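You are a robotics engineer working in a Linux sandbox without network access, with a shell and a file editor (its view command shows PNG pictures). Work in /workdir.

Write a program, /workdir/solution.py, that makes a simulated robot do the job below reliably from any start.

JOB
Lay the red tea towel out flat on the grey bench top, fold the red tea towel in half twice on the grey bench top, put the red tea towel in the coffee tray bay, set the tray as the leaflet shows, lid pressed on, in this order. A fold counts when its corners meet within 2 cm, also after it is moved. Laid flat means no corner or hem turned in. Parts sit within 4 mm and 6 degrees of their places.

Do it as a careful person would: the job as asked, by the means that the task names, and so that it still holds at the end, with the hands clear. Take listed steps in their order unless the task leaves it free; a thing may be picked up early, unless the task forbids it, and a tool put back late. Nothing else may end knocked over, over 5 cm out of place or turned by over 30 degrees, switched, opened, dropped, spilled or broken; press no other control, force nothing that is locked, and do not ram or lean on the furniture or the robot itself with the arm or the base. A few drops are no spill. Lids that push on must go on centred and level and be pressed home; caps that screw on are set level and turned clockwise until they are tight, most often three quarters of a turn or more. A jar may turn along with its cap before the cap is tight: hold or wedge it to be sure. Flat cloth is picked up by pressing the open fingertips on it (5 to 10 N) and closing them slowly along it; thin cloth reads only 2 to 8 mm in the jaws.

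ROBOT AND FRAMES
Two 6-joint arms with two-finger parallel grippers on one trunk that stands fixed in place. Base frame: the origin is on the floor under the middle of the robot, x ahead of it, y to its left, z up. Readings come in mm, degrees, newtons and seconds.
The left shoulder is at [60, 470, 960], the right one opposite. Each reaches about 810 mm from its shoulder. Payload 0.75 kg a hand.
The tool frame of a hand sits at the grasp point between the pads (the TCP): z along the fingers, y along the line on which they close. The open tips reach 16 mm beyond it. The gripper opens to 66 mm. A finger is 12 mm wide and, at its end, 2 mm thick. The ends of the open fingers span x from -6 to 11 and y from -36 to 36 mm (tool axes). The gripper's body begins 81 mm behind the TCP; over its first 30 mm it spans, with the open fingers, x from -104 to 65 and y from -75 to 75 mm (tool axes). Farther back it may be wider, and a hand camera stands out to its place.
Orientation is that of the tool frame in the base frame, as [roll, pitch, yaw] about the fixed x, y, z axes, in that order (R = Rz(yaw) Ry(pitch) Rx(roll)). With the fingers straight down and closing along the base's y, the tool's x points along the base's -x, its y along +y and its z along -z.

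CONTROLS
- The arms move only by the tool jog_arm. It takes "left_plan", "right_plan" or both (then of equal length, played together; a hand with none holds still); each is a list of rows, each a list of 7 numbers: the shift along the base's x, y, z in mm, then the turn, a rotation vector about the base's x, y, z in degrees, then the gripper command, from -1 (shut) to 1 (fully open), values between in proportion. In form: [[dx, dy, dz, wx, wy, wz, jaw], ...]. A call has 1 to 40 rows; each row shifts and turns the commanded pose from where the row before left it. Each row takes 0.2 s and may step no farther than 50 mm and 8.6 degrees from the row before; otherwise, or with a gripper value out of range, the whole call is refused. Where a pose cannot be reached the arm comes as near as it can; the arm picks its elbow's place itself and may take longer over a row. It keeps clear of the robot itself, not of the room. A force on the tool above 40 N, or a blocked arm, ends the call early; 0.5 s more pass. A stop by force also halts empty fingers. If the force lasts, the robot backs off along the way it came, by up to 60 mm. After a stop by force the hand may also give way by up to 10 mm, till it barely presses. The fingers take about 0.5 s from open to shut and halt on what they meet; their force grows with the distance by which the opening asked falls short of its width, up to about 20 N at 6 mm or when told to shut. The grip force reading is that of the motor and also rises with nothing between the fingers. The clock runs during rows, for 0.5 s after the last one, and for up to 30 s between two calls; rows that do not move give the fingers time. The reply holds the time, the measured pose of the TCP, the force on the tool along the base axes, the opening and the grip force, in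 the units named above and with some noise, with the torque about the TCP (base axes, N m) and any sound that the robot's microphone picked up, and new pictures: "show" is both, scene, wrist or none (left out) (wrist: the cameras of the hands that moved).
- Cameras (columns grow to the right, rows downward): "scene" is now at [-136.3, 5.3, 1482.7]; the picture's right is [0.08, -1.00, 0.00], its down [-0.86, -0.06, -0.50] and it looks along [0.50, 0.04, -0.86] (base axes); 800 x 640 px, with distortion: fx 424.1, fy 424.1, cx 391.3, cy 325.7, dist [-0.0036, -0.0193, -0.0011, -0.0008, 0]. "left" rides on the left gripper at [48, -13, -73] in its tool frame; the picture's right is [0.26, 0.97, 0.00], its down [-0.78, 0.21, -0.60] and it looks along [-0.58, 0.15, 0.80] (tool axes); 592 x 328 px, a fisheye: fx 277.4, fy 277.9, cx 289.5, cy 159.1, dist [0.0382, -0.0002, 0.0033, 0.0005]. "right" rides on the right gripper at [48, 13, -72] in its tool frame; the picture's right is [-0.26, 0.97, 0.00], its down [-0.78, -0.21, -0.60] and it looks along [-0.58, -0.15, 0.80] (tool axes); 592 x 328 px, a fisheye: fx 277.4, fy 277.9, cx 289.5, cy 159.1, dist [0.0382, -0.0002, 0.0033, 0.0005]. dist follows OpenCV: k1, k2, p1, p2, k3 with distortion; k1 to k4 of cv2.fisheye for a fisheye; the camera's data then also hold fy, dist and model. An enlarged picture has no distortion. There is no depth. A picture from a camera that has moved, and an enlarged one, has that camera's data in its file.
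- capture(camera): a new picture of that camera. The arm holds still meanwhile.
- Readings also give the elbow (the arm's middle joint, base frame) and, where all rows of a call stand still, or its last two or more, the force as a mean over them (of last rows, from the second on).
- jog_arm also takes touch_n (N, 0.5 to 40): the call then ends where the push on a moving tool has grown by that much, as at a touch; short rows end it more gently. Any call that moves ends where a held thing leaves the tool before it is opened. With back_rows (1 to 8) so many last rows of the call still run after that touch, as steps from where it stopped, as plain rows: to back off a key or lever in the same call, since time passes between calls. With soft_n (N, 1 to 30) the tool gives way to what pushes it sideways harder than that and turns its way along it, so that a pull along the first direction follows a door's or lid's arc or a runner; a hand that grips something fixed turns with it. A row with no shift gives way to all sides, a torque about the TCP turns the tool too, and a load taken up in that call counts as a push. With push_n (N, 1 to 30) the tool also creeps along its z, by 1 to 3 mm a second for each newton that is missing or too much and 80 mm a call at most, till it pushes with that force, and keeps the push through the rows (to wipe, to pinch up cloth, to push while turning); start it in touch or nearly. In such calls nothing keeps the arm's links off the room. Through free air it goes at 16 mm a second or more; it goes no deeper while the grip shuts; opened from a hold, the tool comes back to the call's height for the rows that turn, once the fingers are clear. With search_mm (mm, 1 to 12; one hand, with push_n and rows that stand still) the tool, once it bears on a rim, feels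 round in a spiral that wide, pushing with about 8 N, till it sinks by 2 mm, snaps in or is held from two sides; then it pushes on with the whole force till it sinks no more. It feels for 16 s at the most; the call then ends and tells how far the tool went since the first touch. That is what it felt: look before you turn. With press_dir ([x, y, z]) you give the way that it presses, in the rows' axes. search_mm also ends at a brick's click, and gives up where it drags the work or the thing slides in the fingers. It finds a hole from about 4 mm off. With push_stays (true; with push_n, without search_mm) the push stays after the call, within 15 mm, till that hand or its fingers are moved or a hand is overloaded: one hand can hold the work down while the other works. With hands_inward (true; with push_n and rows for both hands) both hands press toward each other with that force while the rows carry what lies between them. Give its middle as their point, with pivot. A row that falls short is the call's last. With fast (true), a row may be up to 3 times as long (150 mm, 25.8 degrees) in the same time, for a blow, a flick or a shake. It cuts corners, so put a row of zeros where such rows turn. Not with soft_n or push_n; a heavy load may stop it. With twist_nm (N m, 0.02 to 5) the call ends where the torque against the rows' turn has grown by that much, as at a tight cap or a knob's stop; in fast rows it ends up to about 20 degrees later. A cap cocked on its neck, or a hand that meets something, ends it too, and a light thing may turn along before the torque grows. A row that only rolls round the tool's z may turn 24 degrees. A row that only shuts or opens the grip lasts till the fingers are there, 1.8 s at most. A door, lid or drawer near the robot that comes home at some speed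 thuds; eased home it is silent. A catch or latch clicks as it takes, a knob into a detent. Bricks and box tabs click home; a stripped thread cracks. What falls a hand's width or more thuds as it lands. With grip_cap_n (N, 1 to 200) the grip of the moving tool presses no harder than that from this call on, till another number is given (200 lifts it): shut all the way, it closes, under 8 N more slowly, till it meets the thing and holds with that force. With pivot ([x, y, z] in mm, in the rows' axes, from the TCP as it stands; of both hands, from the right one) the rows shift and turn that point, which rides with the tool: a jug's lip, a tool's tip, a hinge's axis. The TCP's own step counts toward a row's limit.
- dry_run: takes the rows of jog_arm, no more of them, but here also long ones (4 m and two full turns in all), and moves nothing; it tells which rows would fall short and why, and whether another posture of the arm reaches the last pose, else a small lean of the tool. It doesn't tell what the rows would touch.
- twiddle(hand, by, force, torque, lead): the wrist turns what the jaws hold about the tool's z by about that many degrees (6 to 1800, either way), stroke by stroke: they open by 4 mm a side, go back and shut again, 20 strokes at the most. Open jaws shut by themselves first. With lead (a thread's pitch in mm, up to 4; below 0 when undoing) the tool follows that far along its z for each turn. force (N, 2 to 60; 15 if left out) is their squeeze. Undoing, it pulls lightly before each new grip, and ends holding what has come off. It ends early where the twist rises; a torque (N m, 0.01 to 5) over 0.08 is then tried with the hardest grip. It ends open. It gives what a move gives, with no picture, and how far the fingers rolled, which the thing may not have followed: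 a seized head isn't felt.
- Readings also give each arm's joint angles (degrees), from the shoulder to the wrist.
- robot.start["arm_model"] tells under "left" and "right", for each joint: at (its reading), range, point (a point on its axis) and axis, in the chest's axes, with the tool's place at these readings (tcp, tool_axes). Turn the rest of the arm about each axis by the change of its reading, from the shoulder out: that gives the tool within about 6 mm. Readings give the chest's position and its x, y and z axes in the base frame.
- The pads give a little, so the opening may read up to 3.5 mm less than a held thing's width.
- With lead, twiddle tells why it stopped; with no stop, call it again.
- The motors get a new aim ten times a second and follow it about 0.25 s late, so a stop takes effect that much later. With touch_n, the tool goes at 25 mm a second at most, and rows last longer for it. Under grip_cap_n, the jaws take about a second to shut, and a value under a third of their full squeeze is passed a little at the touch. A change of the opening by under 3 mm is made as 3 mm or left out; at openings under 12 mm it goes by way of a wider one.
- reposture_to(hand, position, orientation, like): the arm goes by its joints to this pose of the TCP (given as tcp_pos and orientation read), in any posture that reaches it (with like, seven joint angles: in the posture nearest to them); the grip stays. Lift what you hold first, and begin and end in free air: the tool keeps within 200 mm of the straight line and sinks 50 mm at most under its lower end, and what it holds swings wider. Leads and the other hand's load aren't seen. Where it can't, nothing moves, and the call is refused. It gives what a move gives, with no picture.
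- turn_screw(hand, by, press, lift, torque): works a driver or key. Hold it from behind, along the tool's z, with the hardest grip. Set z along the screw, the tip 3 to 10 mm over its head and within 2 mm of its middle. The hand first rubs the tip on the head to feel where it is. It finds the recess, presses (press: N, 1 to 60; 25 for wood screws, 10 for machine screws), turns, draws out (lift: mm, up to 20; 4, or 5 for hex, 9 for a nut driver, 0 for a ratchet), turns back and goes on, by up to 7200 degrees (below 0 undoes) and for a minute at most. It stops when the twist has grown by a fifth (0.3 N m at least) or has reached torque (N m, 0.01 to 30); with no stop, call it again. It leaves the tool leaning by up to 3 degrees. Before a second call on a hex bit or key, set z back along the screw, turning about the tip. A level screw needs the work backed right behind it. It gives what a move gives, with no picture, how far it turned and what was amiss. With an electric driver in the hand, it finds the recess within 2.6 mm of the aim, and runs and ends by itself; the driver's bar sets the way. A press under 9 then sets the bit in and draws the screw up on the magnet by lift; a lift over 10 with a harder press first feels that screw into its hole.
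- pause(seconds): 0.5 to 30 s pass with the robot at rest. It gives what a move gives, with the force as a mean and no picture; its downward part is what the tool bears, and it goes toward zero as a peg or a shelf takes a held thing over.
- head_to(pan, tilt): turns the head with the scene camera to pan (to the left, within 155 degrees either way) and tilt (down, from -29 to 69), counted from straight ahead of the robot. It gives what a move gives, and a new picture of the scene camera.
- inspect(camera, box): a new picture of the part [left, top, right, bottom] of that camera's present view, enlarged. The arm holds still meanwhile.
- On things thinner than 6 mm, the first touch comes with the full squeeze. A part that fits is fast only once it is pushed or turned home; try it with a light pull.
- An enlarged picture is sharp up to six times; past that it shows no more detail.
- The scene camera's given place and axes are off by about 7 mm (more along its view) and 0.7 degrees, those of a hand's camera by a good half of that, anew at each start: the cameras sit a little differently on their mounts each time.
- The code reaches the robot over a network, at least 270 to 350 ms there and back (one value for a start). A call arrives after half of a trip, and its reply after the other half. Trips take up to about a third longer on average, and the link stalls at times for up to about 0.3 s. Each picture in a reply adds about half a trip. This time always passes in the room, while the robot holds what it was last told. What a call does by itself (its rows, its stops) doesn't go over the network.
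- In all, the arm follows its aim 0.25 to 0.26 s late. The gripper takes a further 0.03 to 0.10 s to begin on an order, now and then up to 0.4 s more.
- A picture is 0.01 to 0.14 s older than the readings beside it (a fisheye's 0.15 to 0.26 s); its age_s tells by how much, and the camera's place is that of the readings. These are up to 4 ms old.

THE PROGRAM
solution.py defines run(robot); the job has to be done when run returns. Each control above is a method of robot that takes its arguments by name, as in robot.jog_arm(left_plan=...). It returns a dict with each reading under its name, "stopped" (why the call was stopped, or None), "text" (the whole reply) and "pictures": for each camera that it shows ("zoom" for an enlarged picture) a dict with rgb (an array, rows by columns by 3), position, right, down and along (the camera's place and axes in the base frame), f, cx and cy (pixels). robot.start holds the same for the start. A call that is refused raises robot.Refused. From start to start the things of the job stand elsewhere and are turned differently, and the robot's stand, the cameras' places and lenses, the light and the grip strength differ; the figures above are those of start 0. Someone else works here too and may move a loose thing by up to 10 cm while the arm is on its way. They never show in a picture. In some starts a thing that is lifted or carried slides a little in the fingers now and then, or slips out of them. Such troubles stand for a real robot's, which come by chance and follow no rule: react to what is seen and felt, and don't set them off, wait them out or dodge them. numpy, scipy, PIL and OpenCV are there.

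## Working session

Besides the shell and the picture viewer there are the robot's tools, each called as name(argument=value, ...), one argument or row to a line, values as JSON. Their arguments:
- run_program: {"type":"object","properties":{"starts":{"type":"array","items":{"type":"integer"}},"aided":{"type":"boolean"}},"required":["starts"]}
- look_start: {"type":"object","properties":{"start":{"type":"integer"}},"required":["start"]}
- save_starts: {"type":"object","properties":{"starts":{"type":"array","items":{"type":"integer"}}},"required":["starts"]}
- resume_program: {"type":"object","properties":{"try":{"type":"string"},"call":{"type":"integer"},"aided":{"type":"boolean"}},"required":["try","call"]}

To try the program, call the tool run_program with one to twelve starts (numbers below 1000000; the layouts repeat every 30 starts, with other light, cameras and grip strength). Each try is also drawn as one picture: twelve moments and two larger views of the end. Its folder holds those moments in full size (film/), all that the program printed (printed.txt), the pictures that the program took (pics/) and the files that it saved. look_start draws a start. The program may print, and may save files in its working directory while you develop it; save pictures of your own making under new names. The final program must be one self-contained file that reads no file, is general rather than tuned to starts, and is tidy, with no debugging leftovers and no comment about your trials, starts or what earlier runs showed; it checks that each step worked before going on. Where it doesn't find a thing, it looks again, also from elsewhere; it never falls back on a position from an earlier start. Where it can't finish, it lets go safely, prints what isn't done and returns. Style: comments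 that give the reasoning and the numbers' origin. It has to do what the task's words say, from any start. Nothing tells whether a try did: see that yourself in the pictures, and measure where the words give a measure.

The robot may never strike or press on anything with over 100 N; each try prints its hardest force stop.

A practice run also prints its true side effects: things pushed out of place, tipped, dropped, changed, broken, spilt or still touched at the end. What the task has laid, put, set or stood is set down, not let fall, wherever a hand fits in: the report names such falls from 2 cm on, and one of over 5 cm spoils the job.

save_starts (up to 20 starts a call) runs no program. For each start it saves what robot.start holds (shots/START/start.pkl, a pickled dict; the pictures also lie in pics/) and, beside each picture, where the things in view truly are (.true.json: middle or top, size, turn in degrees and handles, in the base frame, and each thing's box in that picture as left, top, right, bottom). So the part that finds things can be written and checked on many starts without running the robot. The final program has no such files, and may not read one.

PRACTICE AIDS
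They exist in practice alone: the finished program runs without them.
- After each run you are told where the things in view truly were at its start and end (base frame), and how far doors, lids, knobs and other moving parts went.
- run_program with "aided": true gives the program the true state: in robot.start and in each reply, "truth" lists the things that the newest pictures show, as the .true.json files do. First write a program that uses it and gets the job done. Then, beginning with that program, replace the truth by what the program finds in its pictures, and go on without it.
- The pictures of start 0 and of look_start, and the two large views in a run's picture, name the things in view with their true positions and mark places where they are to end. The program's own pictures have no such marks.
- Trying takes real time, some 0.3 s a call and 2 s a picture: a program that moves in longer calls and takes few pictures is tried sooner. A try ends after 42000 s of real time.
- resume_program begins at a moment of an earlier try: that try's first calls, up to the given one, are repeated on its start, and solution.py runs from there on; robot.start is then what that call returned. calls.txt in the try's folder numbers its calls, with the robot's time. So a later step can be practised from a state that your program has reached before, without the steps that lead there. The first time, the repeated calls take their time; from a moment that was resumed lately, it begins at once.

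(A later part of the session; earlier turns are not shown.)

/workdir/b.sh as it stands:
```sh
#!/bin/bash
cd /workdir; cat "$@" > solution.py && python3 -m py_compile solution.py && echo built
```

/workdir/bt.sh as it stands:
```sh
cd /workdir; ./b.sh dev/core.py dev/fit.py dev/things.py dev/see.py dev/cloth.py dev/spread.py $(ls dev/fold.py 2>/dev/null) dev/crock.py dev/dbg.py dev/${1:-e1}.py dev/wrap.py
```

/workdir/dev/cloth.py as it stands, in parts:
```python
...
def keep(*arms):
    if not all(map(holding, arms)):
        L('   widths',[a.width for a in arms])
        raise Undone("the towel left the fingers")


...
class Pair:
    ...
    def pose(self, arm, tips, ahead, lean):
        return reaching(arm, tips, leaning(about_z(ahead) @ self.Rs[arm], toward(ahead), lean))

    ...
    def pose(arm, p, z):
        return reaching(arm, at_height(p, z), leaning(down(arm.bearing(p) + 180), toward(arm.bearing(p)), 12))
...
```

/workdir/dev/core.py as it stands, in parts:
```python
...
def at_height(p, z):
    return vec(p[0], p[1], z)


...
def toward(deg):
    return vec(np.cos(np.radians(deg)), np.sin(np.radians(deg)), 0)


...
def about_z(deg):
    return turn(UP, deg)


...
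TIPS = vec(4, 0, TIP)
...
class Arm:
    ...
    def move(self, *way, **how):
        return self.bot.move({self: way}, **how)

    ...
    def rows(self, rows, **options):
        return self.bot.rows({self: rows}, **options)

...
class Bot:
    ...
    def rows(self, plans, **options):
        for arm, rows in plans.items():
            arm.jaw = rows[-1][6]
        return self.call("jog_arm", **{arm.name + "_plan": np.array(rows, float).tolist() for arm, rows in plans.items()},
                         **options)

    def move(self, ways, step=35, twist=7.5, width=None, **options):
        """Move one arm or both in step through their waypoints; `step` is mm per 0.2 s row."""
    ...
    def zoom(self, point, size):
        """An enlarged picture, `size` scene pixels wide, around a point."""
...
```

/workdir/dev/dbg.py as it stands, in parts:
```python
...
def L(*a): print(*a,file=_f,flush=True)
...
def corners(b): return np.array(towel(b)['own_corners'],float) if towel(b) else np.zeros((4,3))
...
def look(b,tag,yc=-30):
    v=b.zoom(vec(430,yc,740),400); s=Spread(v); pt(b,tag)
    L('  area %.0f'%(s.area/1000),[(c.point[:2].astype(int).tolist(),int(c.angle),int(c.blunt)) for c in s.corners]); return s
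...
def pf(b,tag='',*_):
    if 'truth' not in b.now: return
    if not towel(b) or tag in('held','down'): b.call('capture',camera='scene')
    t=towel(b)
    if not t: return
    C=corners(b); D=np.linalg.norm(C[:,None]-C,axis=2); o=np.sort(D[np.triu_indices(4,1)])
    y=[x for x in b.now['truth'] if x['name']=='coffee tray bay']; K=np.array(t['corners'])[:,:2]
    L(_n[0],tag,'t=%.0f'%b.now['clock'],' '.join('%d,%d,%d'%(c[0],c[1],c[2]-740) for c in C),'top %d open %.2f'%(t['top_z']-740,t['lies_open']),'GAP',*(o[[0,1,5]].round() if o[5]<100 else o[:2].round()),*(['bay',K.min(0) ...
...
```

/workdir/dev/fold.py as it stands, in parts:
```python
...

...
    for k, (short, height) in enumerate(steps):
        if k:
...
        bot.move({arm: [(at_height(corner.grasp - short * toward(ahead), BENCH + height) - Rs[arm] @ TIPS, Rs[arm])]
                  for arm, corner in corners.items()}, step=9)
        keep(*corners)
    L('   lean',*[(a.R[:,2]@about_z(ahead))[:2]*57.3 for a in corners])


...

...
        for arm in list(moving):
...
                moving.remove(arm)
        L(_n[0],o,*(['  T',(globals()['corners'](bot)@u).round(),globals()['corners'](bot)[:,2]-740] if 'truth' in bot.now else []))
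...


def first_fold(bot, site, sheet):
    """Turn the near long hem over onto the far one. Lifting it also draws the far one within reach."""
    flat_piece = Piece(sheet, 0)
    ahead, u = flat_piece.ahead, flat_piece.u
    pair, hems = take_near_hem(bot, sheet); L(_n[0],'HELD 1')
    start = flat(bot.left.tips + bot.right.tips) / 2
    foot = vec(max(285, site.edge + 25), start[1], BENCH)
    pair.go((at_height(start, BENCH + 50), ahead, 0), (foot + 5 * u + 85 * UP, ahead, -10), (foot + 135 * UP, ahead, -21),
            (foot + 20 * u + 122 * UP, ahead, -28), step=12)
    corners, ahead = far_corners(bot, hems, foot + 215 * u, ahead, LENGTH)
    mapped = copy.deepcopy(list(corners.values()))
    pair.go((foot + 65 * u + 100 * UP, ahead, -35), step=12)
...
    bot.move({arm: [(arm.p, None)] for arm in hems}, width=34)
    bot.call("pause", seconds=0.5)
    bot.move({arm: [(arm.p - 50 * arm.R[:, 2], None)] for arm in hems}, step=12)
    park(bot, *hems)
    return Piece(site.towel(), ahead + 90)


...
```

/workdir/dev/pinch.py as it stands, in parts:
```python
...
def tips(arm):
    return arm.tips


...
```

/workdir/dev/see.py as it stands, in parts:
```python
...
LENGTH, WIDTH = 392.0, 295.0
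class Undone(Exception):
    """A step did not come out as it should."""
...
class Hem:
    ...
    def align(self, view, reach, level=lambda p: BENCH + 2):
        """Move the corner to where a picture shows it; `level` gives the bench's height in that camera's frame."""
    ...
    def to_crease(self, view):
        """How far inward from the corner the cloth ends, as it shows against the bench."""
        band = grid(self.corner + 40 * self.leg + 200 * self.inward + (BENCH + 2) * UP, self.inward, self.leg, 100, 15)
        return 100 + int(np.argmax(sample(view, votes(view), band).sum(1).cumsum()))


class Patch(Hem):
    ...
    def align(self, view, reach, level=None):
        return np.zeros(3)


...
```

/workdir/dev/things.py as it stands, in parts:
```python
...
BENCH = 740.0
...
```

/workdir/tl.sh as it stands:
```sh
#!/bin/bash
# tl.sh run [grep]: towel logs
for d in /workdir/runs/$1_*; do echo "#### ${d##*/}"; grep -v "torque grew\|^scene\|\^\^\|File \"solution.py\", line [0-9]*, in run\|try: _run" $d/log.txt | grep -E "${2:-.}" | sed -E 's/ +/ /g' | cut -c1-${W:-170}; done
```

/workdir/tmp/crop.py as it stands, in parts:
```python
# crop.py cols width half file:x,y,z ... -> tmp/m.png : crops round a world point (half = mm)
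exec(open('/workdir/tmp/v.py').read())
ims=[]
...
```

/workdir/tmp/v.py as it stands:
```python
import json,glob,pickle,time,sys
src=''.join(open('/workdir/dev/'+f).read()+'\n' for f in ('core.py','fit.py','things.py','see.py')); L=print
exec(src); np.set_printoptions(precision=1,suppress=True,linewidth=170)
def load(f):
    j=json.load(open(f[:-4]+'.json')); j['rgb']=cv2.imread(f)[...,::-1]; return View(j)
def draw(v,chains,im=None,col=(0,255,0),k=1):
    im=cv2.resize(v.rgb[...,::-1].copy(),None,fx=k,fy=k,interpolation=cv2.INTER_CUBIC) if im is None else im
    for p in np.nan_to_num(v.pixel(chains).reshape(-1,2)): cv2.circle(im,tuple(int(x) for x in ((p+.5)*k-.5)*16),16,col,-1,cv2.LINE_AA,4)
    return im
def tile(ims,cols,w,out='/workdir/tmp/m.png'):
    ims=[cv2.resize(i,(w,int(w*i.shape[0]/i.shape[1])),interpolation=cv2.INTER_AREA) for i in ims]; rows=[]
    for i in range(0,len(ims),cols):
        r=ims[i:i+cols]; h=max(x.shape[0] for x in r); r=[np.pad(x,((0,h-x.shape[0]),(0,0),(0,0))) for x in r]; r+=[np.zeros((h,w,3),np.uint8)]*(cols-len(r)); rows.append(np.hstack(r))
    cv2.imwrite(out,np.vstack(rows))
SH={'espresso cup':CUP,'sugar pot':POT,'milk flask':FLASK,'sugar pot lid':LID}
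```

resume_program(
  try="runs/090_start9",
  call=170,
  aided=true,
)

```text
start 9: the program ran to its end; ended at 365 s after 60 calls; force stops 0; side effects: ct towel is still touched; picture: runs/092_start9/film.png
truly, at the start (base frame, mm): red tea towel middle [477.0, 296.0, 763.0], its own corners [[499.0, 344.0, 741.0], [571.0, 237.0, 761.0], [451.0, 289.0, 802.0], [436.0, 391.0, 741.0]], 27% lying open; grey bench top top [625.0, 10.0, 740.0], turned -90.0 degrees; coffee tray bay top [445.0, -17.0, 745.0], turned -90.0 degrees; espresso cup middle [315.0, -348.0, 777.0], turned -90.0 degrees; espresso cup middle [399.0, -348.0, 777.0], turned -90.0 degrees; espresso cup middle [323.0, -441.0, 777.0], turned -73.0 degrees; espresso cup middle [447.0, -428.0, 777.0], turned 95.0 degrees; sugar pot middle [483.0, -348.0, 779.0], turned -90.0 degrees; milk flask middle [546.0, -363.0, 786.0], turned 88.0 degrees; sugar pot lid middle [545.0, -440.0, 762.0], turned -10.0 degrees; coffee tray middle [445.0, -100.0, 755.0], turned -90.0 degrees; crockery board middle [435.0, -390.0, 744.0], turned -90.0 degrees
truly, at the end (base frame, mm): red tea towel middle [435.0, -21.0, 754.0], its own corners [[481.0, 185.0, 742.0], [519.0, -207.0, 741.0], [490.0, -205.0, 812.0], [462.0, 175.0, 799.0]], 47% lying open; grey bench top top [625.0, 10.0, 740.0], turned -90.0 degrees; coffee tray bay top [449.0, 530.0, 745.0], turned -91.0 degrees; espresso cup middle [315.0, -348.0, 777.0], turned -90.0 degrees; espresso cup middle [399.0, -348.0, 777.0], turned -90.0 degrees; espresso cup middle [323.0, -441.0, 777.0], turned -73.0 degrees; espresso cup middle [447.0, -428.0, 777.0], turned 95.0 degrees; sugar pot middle [483.0, -348.0, 779.0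], turned -90.0 degrees; milk flask middle [546.0, -363.0, 786.0], turned 88.0 degrees; sugar pot lid middle [545.0, -440.0, 762.0], turned -10.0 degrees; crockery board middle [435.0, -390.0, 744.0], turned -90.0 degrees; leaflet middle [763.0, -198.0, 873.0], turned -91.0 degrees; coffee tray middle [447.0, 446.0, 755.0], turned -91.0 degrees
```

resume_program(
  try="runs/091_start0",
  call=183,
  aided=true,
)

```text
start 0: the program ran to its end; ended at 395 s after 57 calls; force stops 0; side effects: ct towel is still touched; picture: runs/093_start0/film.png
truly, at the start (base frame, mm): red tea towel middle [454.0, 464.0, 760.0], its own corners [[468.0, 531.0, 741.0], [540.0, 422.0, 748.0], [477.0, 410.0, 784.0], [369.0, 550.0, 741.0]], 27% lying open; grey bench top top [625.0, 160.0, 740.0], turned -90.0 degrees; coffee tray bay top [445.0, 133.0, 745.0], turned -90.0 degrees; espresso cup middle [314.0, -205.0, 777.0], turned -88.0 degrees; espresso cup middle [398.0, -202.0, 777.0], turned -88.0 degrees; espresso cup middle [584.0, -310.0, 777.0], turned 0.0 degrees; espresso cup middle [396.0, -332.0, 775.0], turned -52.0 degrees; sugar pot middle [482.0, -199.0, 779.0], turned -88.0 degrees; milk flask middle [617.0, -209.0, 782.0], turned -23.0 degrees; sugar pot lid middle [485.0, -283.0, 762.0], turned -88.0 degrees; coffee tray middle [445.0, 50.0, 755.0], turned -90.0 degrees
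truly, at the end (base frame, mm): red tea towel middle [434.0, 80.0, 749.0], its own corners [[501.0, 278.0, 741.0], [511.0, -108.0, 749.0], [487.0, -110.0, 811.0], [474.0, 259.0, 803.0]], 50% lying open; grey bench top top [625.0, 160.0, 740.0], turned -90.0 degrees; espresso cup middle [314.0, -205.0, 777.0], turned -88.0 degrees; espresso cup middle [398.0, -202.0, 777.0], turned -88.0 degrees; espresso cup middle [584.0, -310.0, 777.0], turned 0.0 degrees; espresso cup middle [396.0, -332.0, 775.0], turned -52.0 degrees; sugar pot middle [482.0, -199.0, 779.0], turned -88.0 degrees; milk flask middle [617.0, -209.0, 782.0], turned -23.0 degrees; sugar pot lid middle [485.0, -283.0, 762.0], turned -88.0 degrees; crockery board middle [436.0, -243.0, 744.0], turned -88.0 degrees; leaflet middle [755.0, -30.0, 873.0], turned -90.0 degrees; coffee tray middle [429.0, 591.0, 755.0], turned -97.0 degrees
```

```bash
cd /workdir; ./tl.sh 092; ./tl.sh 093
```

```text
#### 092_start9
 end 0.73 [502.5 -9.8] 3 guess off [ 3. -18.9]
 aim [-3.3 4.8] [-5.6 -7.3]
 aim [ 0.1 -2. ] [0. 0.]
 lean [-24.8 -6.6] [-21.2 7.1]
13 | l s71 z60 B169 +1 | r s69 z63 B170 +2 T [492. 500. 407. 405.] [ 2. 1. 74. 61.]
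17 | l s65 z59 B168 +3 | r s63 z62 B166 +4 T [492. 500. 413. 411.] [ 2. 1. 74. 61.]
21 | l s59 z60 B164 +10 | r s58 z63 B164 -10 T [492. 500. 419. 417.] [ 2. 1. 74. 61.]
25 | l s53 z60 B164 +11 | r s52 z63 B165 -13 T [491. 500. 425. 423.] [ 2. 1. 74. 60.]
29 | l s47 z60 B152 +19 | r s46 z62 B165 -11 T [491. 500. 431. 429.] [ 2. 1. 74. 61.]
33 | l s41 z59 B152 +10 | r s42 z62 B163 -6 T [491. 500. 437. 435.] [ 2. 1. 74. 60.]
37 | l s35 z59 B151 +7 | r s36 z62 B156 +2 T [491. 500. 443. 441.] [ 2. 1. 73. 60.]
41 | l s29 z59 B151 +5 | r s31 z62 B150 +6 T [491. 500. 449. 447.] [ 2. 1. 73. 60.]
45 | l s23 z59 B147 +12 | r s26 z62 B148 -6 T [491. 500. 455. 453.] [ 2. 1. 73. 60.]
49 | l s18 z59 B147 +13 | r s19 z62 B150 -13 T [490. 500. 461. 459.] [ 2. 1. 74. 59.]
53 | l s11 z58 B144 +18 | r s14 z62 B151 -15 T [490. 501. 467. 465.] [ 2. 1. 73. 59.]
57 | l s4 z59 B132 +22 | r s10 z61 B150 -15 T [490. 503. 472. 471.] [ 2. 1. 73. 59.]
60 | r s5 z61 B145 -14 T [490. 507. 479. 471.] [ 2. 1. 72. 59.]
#### 093_start0
 end 0.76 [498.9 85.9] 2 guess off [ -0.6 -12. ]
 aim [ 2.2 -4.9] [4. 1.1]
 aim [-1. -1.] [1. 0.]
 lean [-32.9 0.1] [-13.9 15.8]
13 | l s70 z59 B166 +0 | r s70 z63 B164 +18 T [510. 505. 416. 416.] [ 1. 9. 73. 64.]
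17 | l s63 z59 B166 +0 | r s64 z63 B162 +13 T [510. 505. 422. 422.] [ 1. 9. 72. 64.]
21 | l s57 z58 B166 +0 | r s58 z63 B162 +4 T [510. 505. 428. 429.] [ 1. 9. 73. 64.]
25 | l s52 z59 B166 -1 | r s52 z63 B163 +1 T [510. 505. 434. 434.] [ 1. 9. 72. 63.]
29 | l s44 z58 B164 +0 | r s46 z63 B163 +0 T [510. 505. 440. 441.] [ 1. 9. 72. 64.]
33 | l s39 z58 B146 +21 | r s40 z63 B160 +5 T [510. 506. 446. 446.] [ 1. 9. 72. 64.]
37 | l s33 z58 B145 +12 | r s35 z63 B151 +17 T [510. 506. 452. 452.] [ 1. 9. 72. 63.]
41 | l s28 z59 B146 +8 | r s30 z62 B145 +18 T [510. 506. 457. 458.] [ 1. 9. 72. 64.]
45 | l s20 z57 B147 +4 | r s24 z63 B143 +8 T [510. 506. 463. 465.] [ 1. 9. 72. 63.]
49 | l s14 z58 B147 +2 | r s18 z63 B144 +4 T [510. 506. 469. 471.] [ 1. 9. 72. 63.]
53 | l s9 z58 B147 +1 | r s11 z62 B144 +1 T [510. 506. 476. 476.] [ 1. 9. 72. 63.]
57 | l s3 z58 B146 +0 | r s5 z62 B143 +0 T [510. 507. 483. 483.] [ 1. 9. 71. 63.]
```

```bash
cd /workdir
python3 - <<'E'
s=open('/workdir/dev/fold.py').read()
a=s.index('def come_down'); b=s.index('def first_fold')
s=s[:a]+'''def come_down(bot, pair, corners, ahead, lean, steps, reach=20):
    """Bring each hand toward its corner by steps of (mm short, height), aiming anew by its own camera between them."""
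    Rs = {arm: pair.pose(arm, at_height(corner.corner, BENCH + 22), ahead, lean)[1] for arm, corner in corners.items()}
    for k, (short, height) in enumerate(steps):
        if k:
            L('   aim',*[corner.align(arm.look(), reach)[:2] for arm, corner in corners.items()])
        bot.move({arm: [(at_height(corner.grasp - short * toward(ahead), BENCH + height) - Rs[arm] @ TIPS, Rs[arm])]
                  for arm, corner in corners.items()}, step=9)
        keep(*corners)
    L('   lean',*[(a.R[:,2]@about_z(ahead))[:2]*57.3 for a in corners])


def roll_crease(bot, corners, mapped, ahead, half):
    """Edge each hand forward until its end of the crease has rolled to the middle of the cloth.

    A pinch takes more or less cloth, by 2 cm. The crease tells how much, since it moves on in jumps of 21 mm,
    and for a pinch of the usual depth the last jump comes 37 mm short of the corner."""
    u, limits = toward(ahead), {}
    moving, middle = list(corners), sum(corner.corner for corner in mapped.values()) / 2 - half * u
    while moving:
        view = bot.zoom(at_height(middle, BENCH), 270); o=''
        for arm in list(moving):
            short, below = (corners[arm].grasp - arm.tips) @ u, mapped[arm].to_crease(view); o+=' | %s s%.0f z%.0f B%d'%(arm.name[0],short,arm.tips[2]-740,below)
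            if below < limits.setdefault(arm, np.clip(below - 10, half + 5, half + 11)) or short < 26:
                corners[arm].depth += min(short, 60) - 37
                moving.remove(arm)
        L(_n[0],o,*(['  T',(globals()['corners'](bot)@u).round(),globals()['corners'](bot)[:,2]-740] if 'truth' in bot.now else []))
        if moving and bot.rows({arm: [[*(2 * u), 0, 0, 0, arm.jaw]] * 3 for arm in moving})["stopped"]:
            raise Undone("the fold was hindered")


'''+s[b:]
s=s.replace('''    come_down(bot, pair, corners, ahead, -35, [(70, 65), (48, 35), (36, 22)])
    draw_flat(bot, corners, dict(zip(corners, mapped)), ahead, WIDTH / 2); pf(bot,'down')
''','''    come_down(bot, pair, corners, ahead, -35, [(85, 75), (62, 60)], 35)
    roll_crease(bot, corners, dict(zip(corners, mapped)), ahead, WIDTH / 2)
    come_down(bot, pair, corners, ahead, -35, [(19, 60), (10, 42), (2, 25)]); bot.zoom(at_height(foot+130*u,740),270); pf(bot,'low')
''')
open('/workdir/dev/fold.py','w').write(s)
E
./bt.sh e2
```

```text
built
```

resume_program(
  try="runs/087_start9",
  call=142,
  aided=true,
)

```text
start 9: the program ran to its end; ended at 391 s after 72 calls; force stops 0; side effects: none; picture: runs/094_start9/film.png
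truly, at the start (base frame, mm): red tea towel middle [477.0, 296.0, 763.0], its own corners [[499.0, 344.0, 741.0], [571.0, 237.0, 761.0], [451.0, 289.0, 802.0], [436.0, 391.0, 741.0]], 27% lying open; grey bench top top [625.0, 10.0, 740.0], turned -90.0 degrees; coffee tray bay top [445.0, -17.0, 745.0], turned -90.0 degrees; espresso cup middle [315.0, -348.0, 777.0], turned -90.0 degrees; espresso cup middle [399.0, -348.0, 777.0], turned -90.0 degrees; espresso cup middle [323.0, -441.0, 777.0], turned -73.0 degrees; espresso cup middle [447.0, -428.0, 777.0], turned 95.0 degrees; sugar pot middle [483.0, -348.0, 779.0], turned -90.0 degrees; milk flask middle [546.0, -363.0, 786.0], turned 88.0 degrees; sugar pot lid middle [545.0, -440.0, 762.0], turned -10.0 degrees; coffee tray middle [445.0, -100.0, 755.0], turned -90.0 degrees; crockery board middle [435.0, -390.0, 744.0], turned -90.0 degrees
truly, at the end (base frame, mm): red tea towel middle [504.0, 92.0, 742.0], its own corners [[708.0, 132.0, 741.0], [370.0, -68.0, 741.0], [366.0, -63.0, 748.0], [709.0, 131.0, 743.0]], 52% lying open; grey bench top top [625.0, 10.0, 740.0], turned -90.0 degrees; coffee tray bay top [449.0, 530.0, 745.0], turned -91.0 degrees; espresso cup middle [315.0, -348.0, 777.0], turned -90.0 degrees; espresso cup middle [399.0, -348.0, 777.0], turned -90.0 degrees; espresso cup middle [323.0, -441.0, 777.0], turned -73.0 degrees; espresso cup middle [447.0, -428.0, 777.0], turned 95.0 degrees; sugar pot middle [483.0, -348.0, 779.0], turned -90.0 degrees; milk flask middle [546.0, -363.0, 786.0], turned 88.0 degrees; sugar pot lid middle [545.0, -440.0, 762.0], turned -10.0 degrees; coffee tray middle [447.0, 446.0, 755.0], turned -91.0 degrees; crockery board middle [435.0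, -390.0, 744.0], turned -90.0 degrees
```

resume_program(
  try="runs/087_start0",
  call=136,
  aided=true,
)

```text
start 0: the program ran to its end; ended at 409 s after 80 calls; force stops 0; side effects: none; picture: runs/095_start0/film.png
truly, at the start (base frame, mm): red tea towel middle [454.0, 464.0, 760.0], its own corners [[468.0, 531.0, 741.0], [540.0, 422.0, 748.0], [477.0, 410.0, 784.0], [369.0, 550.0, 741.0]], 27% lying open; grey bench top top [625.0, 160.0, 740.0], turned -90.0 degrees; coffee tray bay top [445.0, 133.0, 745.0], turned -90.0 degrees; espresso cup middle [314.0, -205.0, 777.0], turned -88.0 degrees; espresso cup middle [398.0, -202.0, 777.0], turned -88.0 degrees; espresso cup middle [584.0, -310.0, 777.0], turned 0.0 degrees; espresso cup middle [396.0, -332.0, 775.0], turned -52.0 degrees; sugar pot middle [482.0, -199.0, 779.0], turned -88.0 degrees; milk flask middle [617.0, -209.0, 782.0], turned -23.0 degrees; sugar pot lid middle [485.0, -283.0, 762.0], turned -88.0 degrees; coffee tray middle [445.0, 50.0, 755.0], turned -90.0 degrees
truly, at the end (base frame, mm): red tea towel middle [498.0, 159.0, 742.0], its own corners [[690.0, 243.0, 741.0], [411.0, -28.0, 749.0], [405.0, -20.0, 745.0], [681.0, 246.0, 743.0]], 51% lying open; grey bench top top [625.0, 160.0, 740.0], turned -90.0 degrees; coffee tray bay top [439.0, 674.0, 745.0], turned -97.0 degrees; espresso cup middle [314.0, -205.0, 777.0], turned -88.0 degrees; espresso cup middle [398.0, -202.0, 777.0], turned -88.0 degrees; espresso cup middle [584.0, -310.0, 777.0], turned 0.0 degrees; espresso cup middle [396.0, -332.0, 775.0], turned -52.0 degrees; sugar pot middle [482.0, -199.0, 779.0], turned -88.0 degrees; milk flask middle [617.0, -209.0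, 782.0], turned -23.0 degrees; sugar pot lid middle [485.0, -283.0, 762.0], turned -88.0 degrees; coffee tray middle [429.0, 591.0, 755.0], turned -97.0 degrees
```

resume_program(
  try="runs/087_start7",
  call=124,
  aided=true,
)

```text
start 7: the program ran to its end; ended at 410 s after 90 calls; force stops 0; side effects: none; picture: runs/096_start7/film.png
truly, at the start (base frame, mm): red tea towel middle [429.0, 237.0, 763.0], its own corners [[457.0, 295.0, 756.0], [516.0, 193.0, 782.0], [414.0, 199.0, 805.0], [359.0, 314.0, 742.0]], 23% lying open; grey bench top top [575.0, -40.0, 740.0], turned -90.0 degrees; coffee tray bay top [395.0, -67.0, 745.0], turned -90.0 degrees; espresso cup middle [289.0, -430.0, 777.0], turned 126.0 degrees; espresso cup middle [364.0, -399.0, 777.0], turned -88.0 degrees; espresso cup middle [298.0, -531.0, 774.0], turned -76.0 degrees; espresso cup middle [387.0, -483.0, 777.0], turned -109.0 degrees; sugar pot middle [448.0, -396.0, 779.0], turned -88.0 degrees; milk flask middle [529.0, -394.0, 786.0], turned -88.0 degrees; sugar pot lid middle [487.0, -486.0, 762.0], turned 32.0 degrees; coffee tray middle [395.0, -150.0, 755.0], turned -90.0 degrees; crockery board middle [401.0, -440.0, 744.0], turned -88.0 degrees; leaflet middle [708.0, -238.0, 873.0], turned -91.0 degrees
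truly, at the end (base frame, mm): red tea towel middle [534.0, 75.0, 747.0], its own corners [[396.0, -37.0, 749.0], [545.0, 213.0, 746.0], [763.0, 61.0, 741.0], [394.0, -75.0, 742.0]], 62% lying open; grey bench top top [575.0, -40.0, 740.0], turned -90.0 degrees; coffee tray bay top [412.0, 471.0, 745.0], turned -84.0 degrees; espresso cup middle [289.0, -430.0, 777.0], turned 126.0 degrees; espresso cup middle [364.0, -399.0, 777.0], turned -88.0 degrees; espresso cup middle [298.0, -531.0, 774.0], turned -76.0 degrees; espresso cup middle [387.0, -483.0, 777.0], turned -109.0 degrees; sugar pot middle [448.0, -396.0, 779.0], turned -88.0 degrees; milk flask middle [529.0, -394.0, 786.0], turned -88.0 degrees; sugar pot lid middle [487.0, -486.0, 762.0], turned 32.0 degrees; crockery board middle [401.0, -440.0, 744.0], turned -88.0 degrees; coffee tray middle [420.0, 388.0, 755.0], turned -84.0 degrees
```

```bash
cd /workdir; for r in 094 095 096; do ./tl.sh $r | grep -v "aim\|shift\|lean"; done
```

```text
#### 094_start9
 piece [444. 2.8] 5 298 x 397 fill 0.972
28 pinched [0.7, 6.4] [(0.9, 28.4), (1.8, 28.0)]
30 HELD 1
 end 0.72 [505.4 -5.1] 4 guess off [ 6.2 -17.6]
38 | l s59 z63 B167 | r s62 z62 B163 T [500. 502. 410. 421.] [ 2. 1. 65. 70.]
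40 | l s57 z60 B167 | r s56 z62 B163 T [500. 502. 414. 422.] [ 2. 1. 65. 68.]
42 | l s51 z59 B148 | r s49 z62 B164 T [500. 502. 422. 428.] [ 2. 1. 65. 67.]
44 | r s44 z62 B164 T [500. 502. 427. 429.] [ 2. 1. 65. 67.]
46 | r s38 z61 B159 T [500. 502. 433. 429.] [ 2. 1. 65. 67.]
48 | r s32 z61 B146 T [500. 502. 439. 429.] [ 2. 1. 65. 67.]
56 low t=345 487,202,2 516,-184,1 494,-193,28 454,191,32 top 32 open 0.51 GAP 36.0 46.0
 piece [429.9 9.9] 94 397 x 152 fill 0.963
62 FOLD1 t=354 487,203,1 516,-184,1 510,-184,8 489,203,2 top 14 open 0.51 GAP 2.0 9.0
 place [340. 0. 30.] 35
 piece [505.9 99.4] 30 403 x 149 fill 0.978
72 SLEWED t=390 708,132,1 370,-68,1 366,-63,8 709,131,3 top 14 open 0.52 GAP 2.0 9.0
#### 095_start0
 piece [434. 82.] 3 296 x 399 fill 0.969
 STOP 26 stopped in row 5 (right hand): the held thing left the tool; the commanded pose is now the measured 
26 pinched [3.7, 5.1] [(2.6, 4.4), (0.0, 15.2)]
41 pinched [3.4] [(2.1, 4.7)]
42 HELD 1
 end 0.72 [495.8 90.4] 3 guess off [-3.9 -1.2]
50 | l s62 z58 B165 | r s61 z64 B163 T [510. 502. 422. 430.] [ 1. 9. 74. 67.]
52 | l s56 z58 B164 | r s54 z64 B164 T [510. 502. 428. 436.] [ 1. 9. 74. 66.]
54 | l s50 z58 B159 | r s49 z64 B164 T [510. 502. 433. 442.] [ 1. 9. 74. 66.]
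56 | l s44 z57 B145 | r s43 z64 B151 T [510. 502. 441. 448.] [ 1. 9. 74. 65.]
64 low t=363 496,284,1 508,-100,9 482,-92,35 469,258,33 top 35 open 0.51 GAP 38.0 49.0
 piece [422.3 90.1] 93 399 x 150 fill 0.963
70 FOLD1 t=374 496,284,1 509,-100,9 498,-99,5 488,280,3 top 17 open 0.51 GAP 9.0 12.0
 place [360. 30. 45.] 30
 piece [492.8 161.6] 46 403 x 149 fill 0.974
80 SLEWED t=408 690,243,1 411,-28,9 405,-20,5 681,246,3 top 16 open 0.51 GAP 10.0 11.0
#### 096_start7
 piece [431.6 -26.2] 4 298 x 399 fill 0.967
28 pinched [0.0, 5.8] [(0.0, 19.4), (1.8, 24.7)]
 STOP 45 stopped in row 4 (left hand): the held thing left the tool; the commanded pose is now the measured o
45 pinched [2.1] [(0.7, 0.1)]
46 HELD 1
 end 0.57 [536.5 -40.2] 0 guess off [ 37. -31.]
54 | l s60 z65 B213 | r s59 z62 B175 T [445. 225. 513. 522.] [59. 6. 1. 6.]
56 | l s54 z64 B212 | r s54 z62 B172 T [451. 226. 513. 522.] [59. 6. 1. 6.]
58 | l s48 z64 B210 | r s48 z62 B170 T [457. 228. 513. 522.] [59. 6. 1. 6.]
60 | l s42 z64 B206 | r s42 z63 B170 T [462. 234. 512. 522.] [60. 7. 1. 6.]
62 | l s36 z64 B202 | r s37 z63 B169 T [469. 239. 512. 522.] [59. 10. 1. 6.]
64 | l s30 z64 B196 | r s30 z61 B166 T [474. 241. 511. 524.] [58. 11. 1. 6.]
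66 | l s25 z63 B189 | r s25 z62 B161 T [480. 242. 510. 529.] [58. 11. 1. 6.]
 73 right hand out of reach, approached as far as the arm can: row 3 (row 3: joint 2 at its end (1 is at the shoulder); short by 6.0 mm and 0.0 
74 low t=360 535,-228,25 255,7,13 497,161,1 573,-222,6 top 34 open 0.64 GAP 43.0 287.0
 piece [451.6 -68.5] 114 378 x 271 fill 0.721
80 FOLD1 t=370 539,-216,11 252,6,10 497,161,1 574,-222,7 top 32 open 0.65 GAP 36.0 290.0
 place [370. -30. 30.] 33
 piece [544.5 65.7] 28 381 x 231 fill 0.792
90 SLEWED t=409 396,-37,9 545,213,6 763,61,1 394,-75,2 top 40 open 0.62 GAP 39.0 266.0
```

```bash
cd /workdir
for r in 096_start7 095_start0; do ls runs/$r/pics/*.png | sed 's/.*\///;s/.png//' | head -24| tr '\n' ' '; echo; done; ./tl.sh 096 shift; ./tl.sh 095 shift;  ./tl.sh 094 shift
```

```text
155_zoom 156_scene 157_scene 158_zoom 160_left 161_left 162_right 163_right 174_left 177_right 183_left 184_right 187_left 188_right 190_left 191_left 197_left 203_left 205_left 208_zoom 211_left 212_right 214_zoom 216_zoom 
169_zoom 170_scene 171_scene 172_zoom 174_left 175_left 176_right 177_right 188_left 191_right 195_left 196_right 198_left 199_right 202_right 203_right 208_right 213_right 215_right 217_zoom 220_left 221_right 223_zoom 225_zoom 
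#### 096_start7
 l shift [ 0.4 10. ] [-1. -0.] level 2.7 z 738 off [ 0.2 0.8 -0.9]
 r shift [-4.1 0.6] [1.9 1.2] level 1.5 z 743 off [-1.2 -0.3 0.2]
 l shift [-11.3 5. ] [-1.8 -3. ] level 2.8 z 738 off [ 0.8 -1.7 1.7]
#### 095_start0
 l shift [ 5.2 -4.9] [-1.1 3. ] level 1.8 z 743 off [1.1 0.5 0.9]
 r shift [0.8 4. ] [ 2.1 -2.9] level 1.7 z 741 off [ 1.1 -0.4 0.6]
 r shift [-2.2 4.9] [-0.9 -2. ] level 1.8 z 741 off [-0.3 -0.8 -1. ]
#### 094_start9
 l shift [-0.3 3. ] [0.9 1.1] level 2.2 z 740 off [ 0.3 -0.4 -0.5]
 r shift [ 0.7 -12. ] [-2.3 1.8] level 2.4 z 739 off [-0.1 0.2 0.6]
```

```bash
cd /workdir; cat > tmp/hc.py <<'E'
# hc.py cols run:pic:pic ... -> enlarged middles of hand pictures
exec(open('/workdir/tmp/v.py').read())
ims=[]
for a in sys.argv[2:]:
    d,*ps=a.split(':')
    for p in ps:
        f=glob.glob('/workdir/runs/%s*/pics/%s_*.png'%(d,p))[0]; im=cv2.imread(f)[10:190,150:440]; im=(255*(cv2.resize(im,None,fx=1.5,fy=1.5,interpolation=cv2.INTER_CUBIC)/255.)**.65).astype(np.uint8); cv2.putText(im,d+' '+f.split('/')[-1][:-4],(3,16),0,.55,(0,255,255),1); ims.append(im)
tile(ims,int(sys.argv[1]),ims[0].shape[1])
E
python3 tmp/hc.py 3 096:174:183:187:197:203:205:177:184:188 095:191:196:199:208:213:215
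```

```text
(no output)
```

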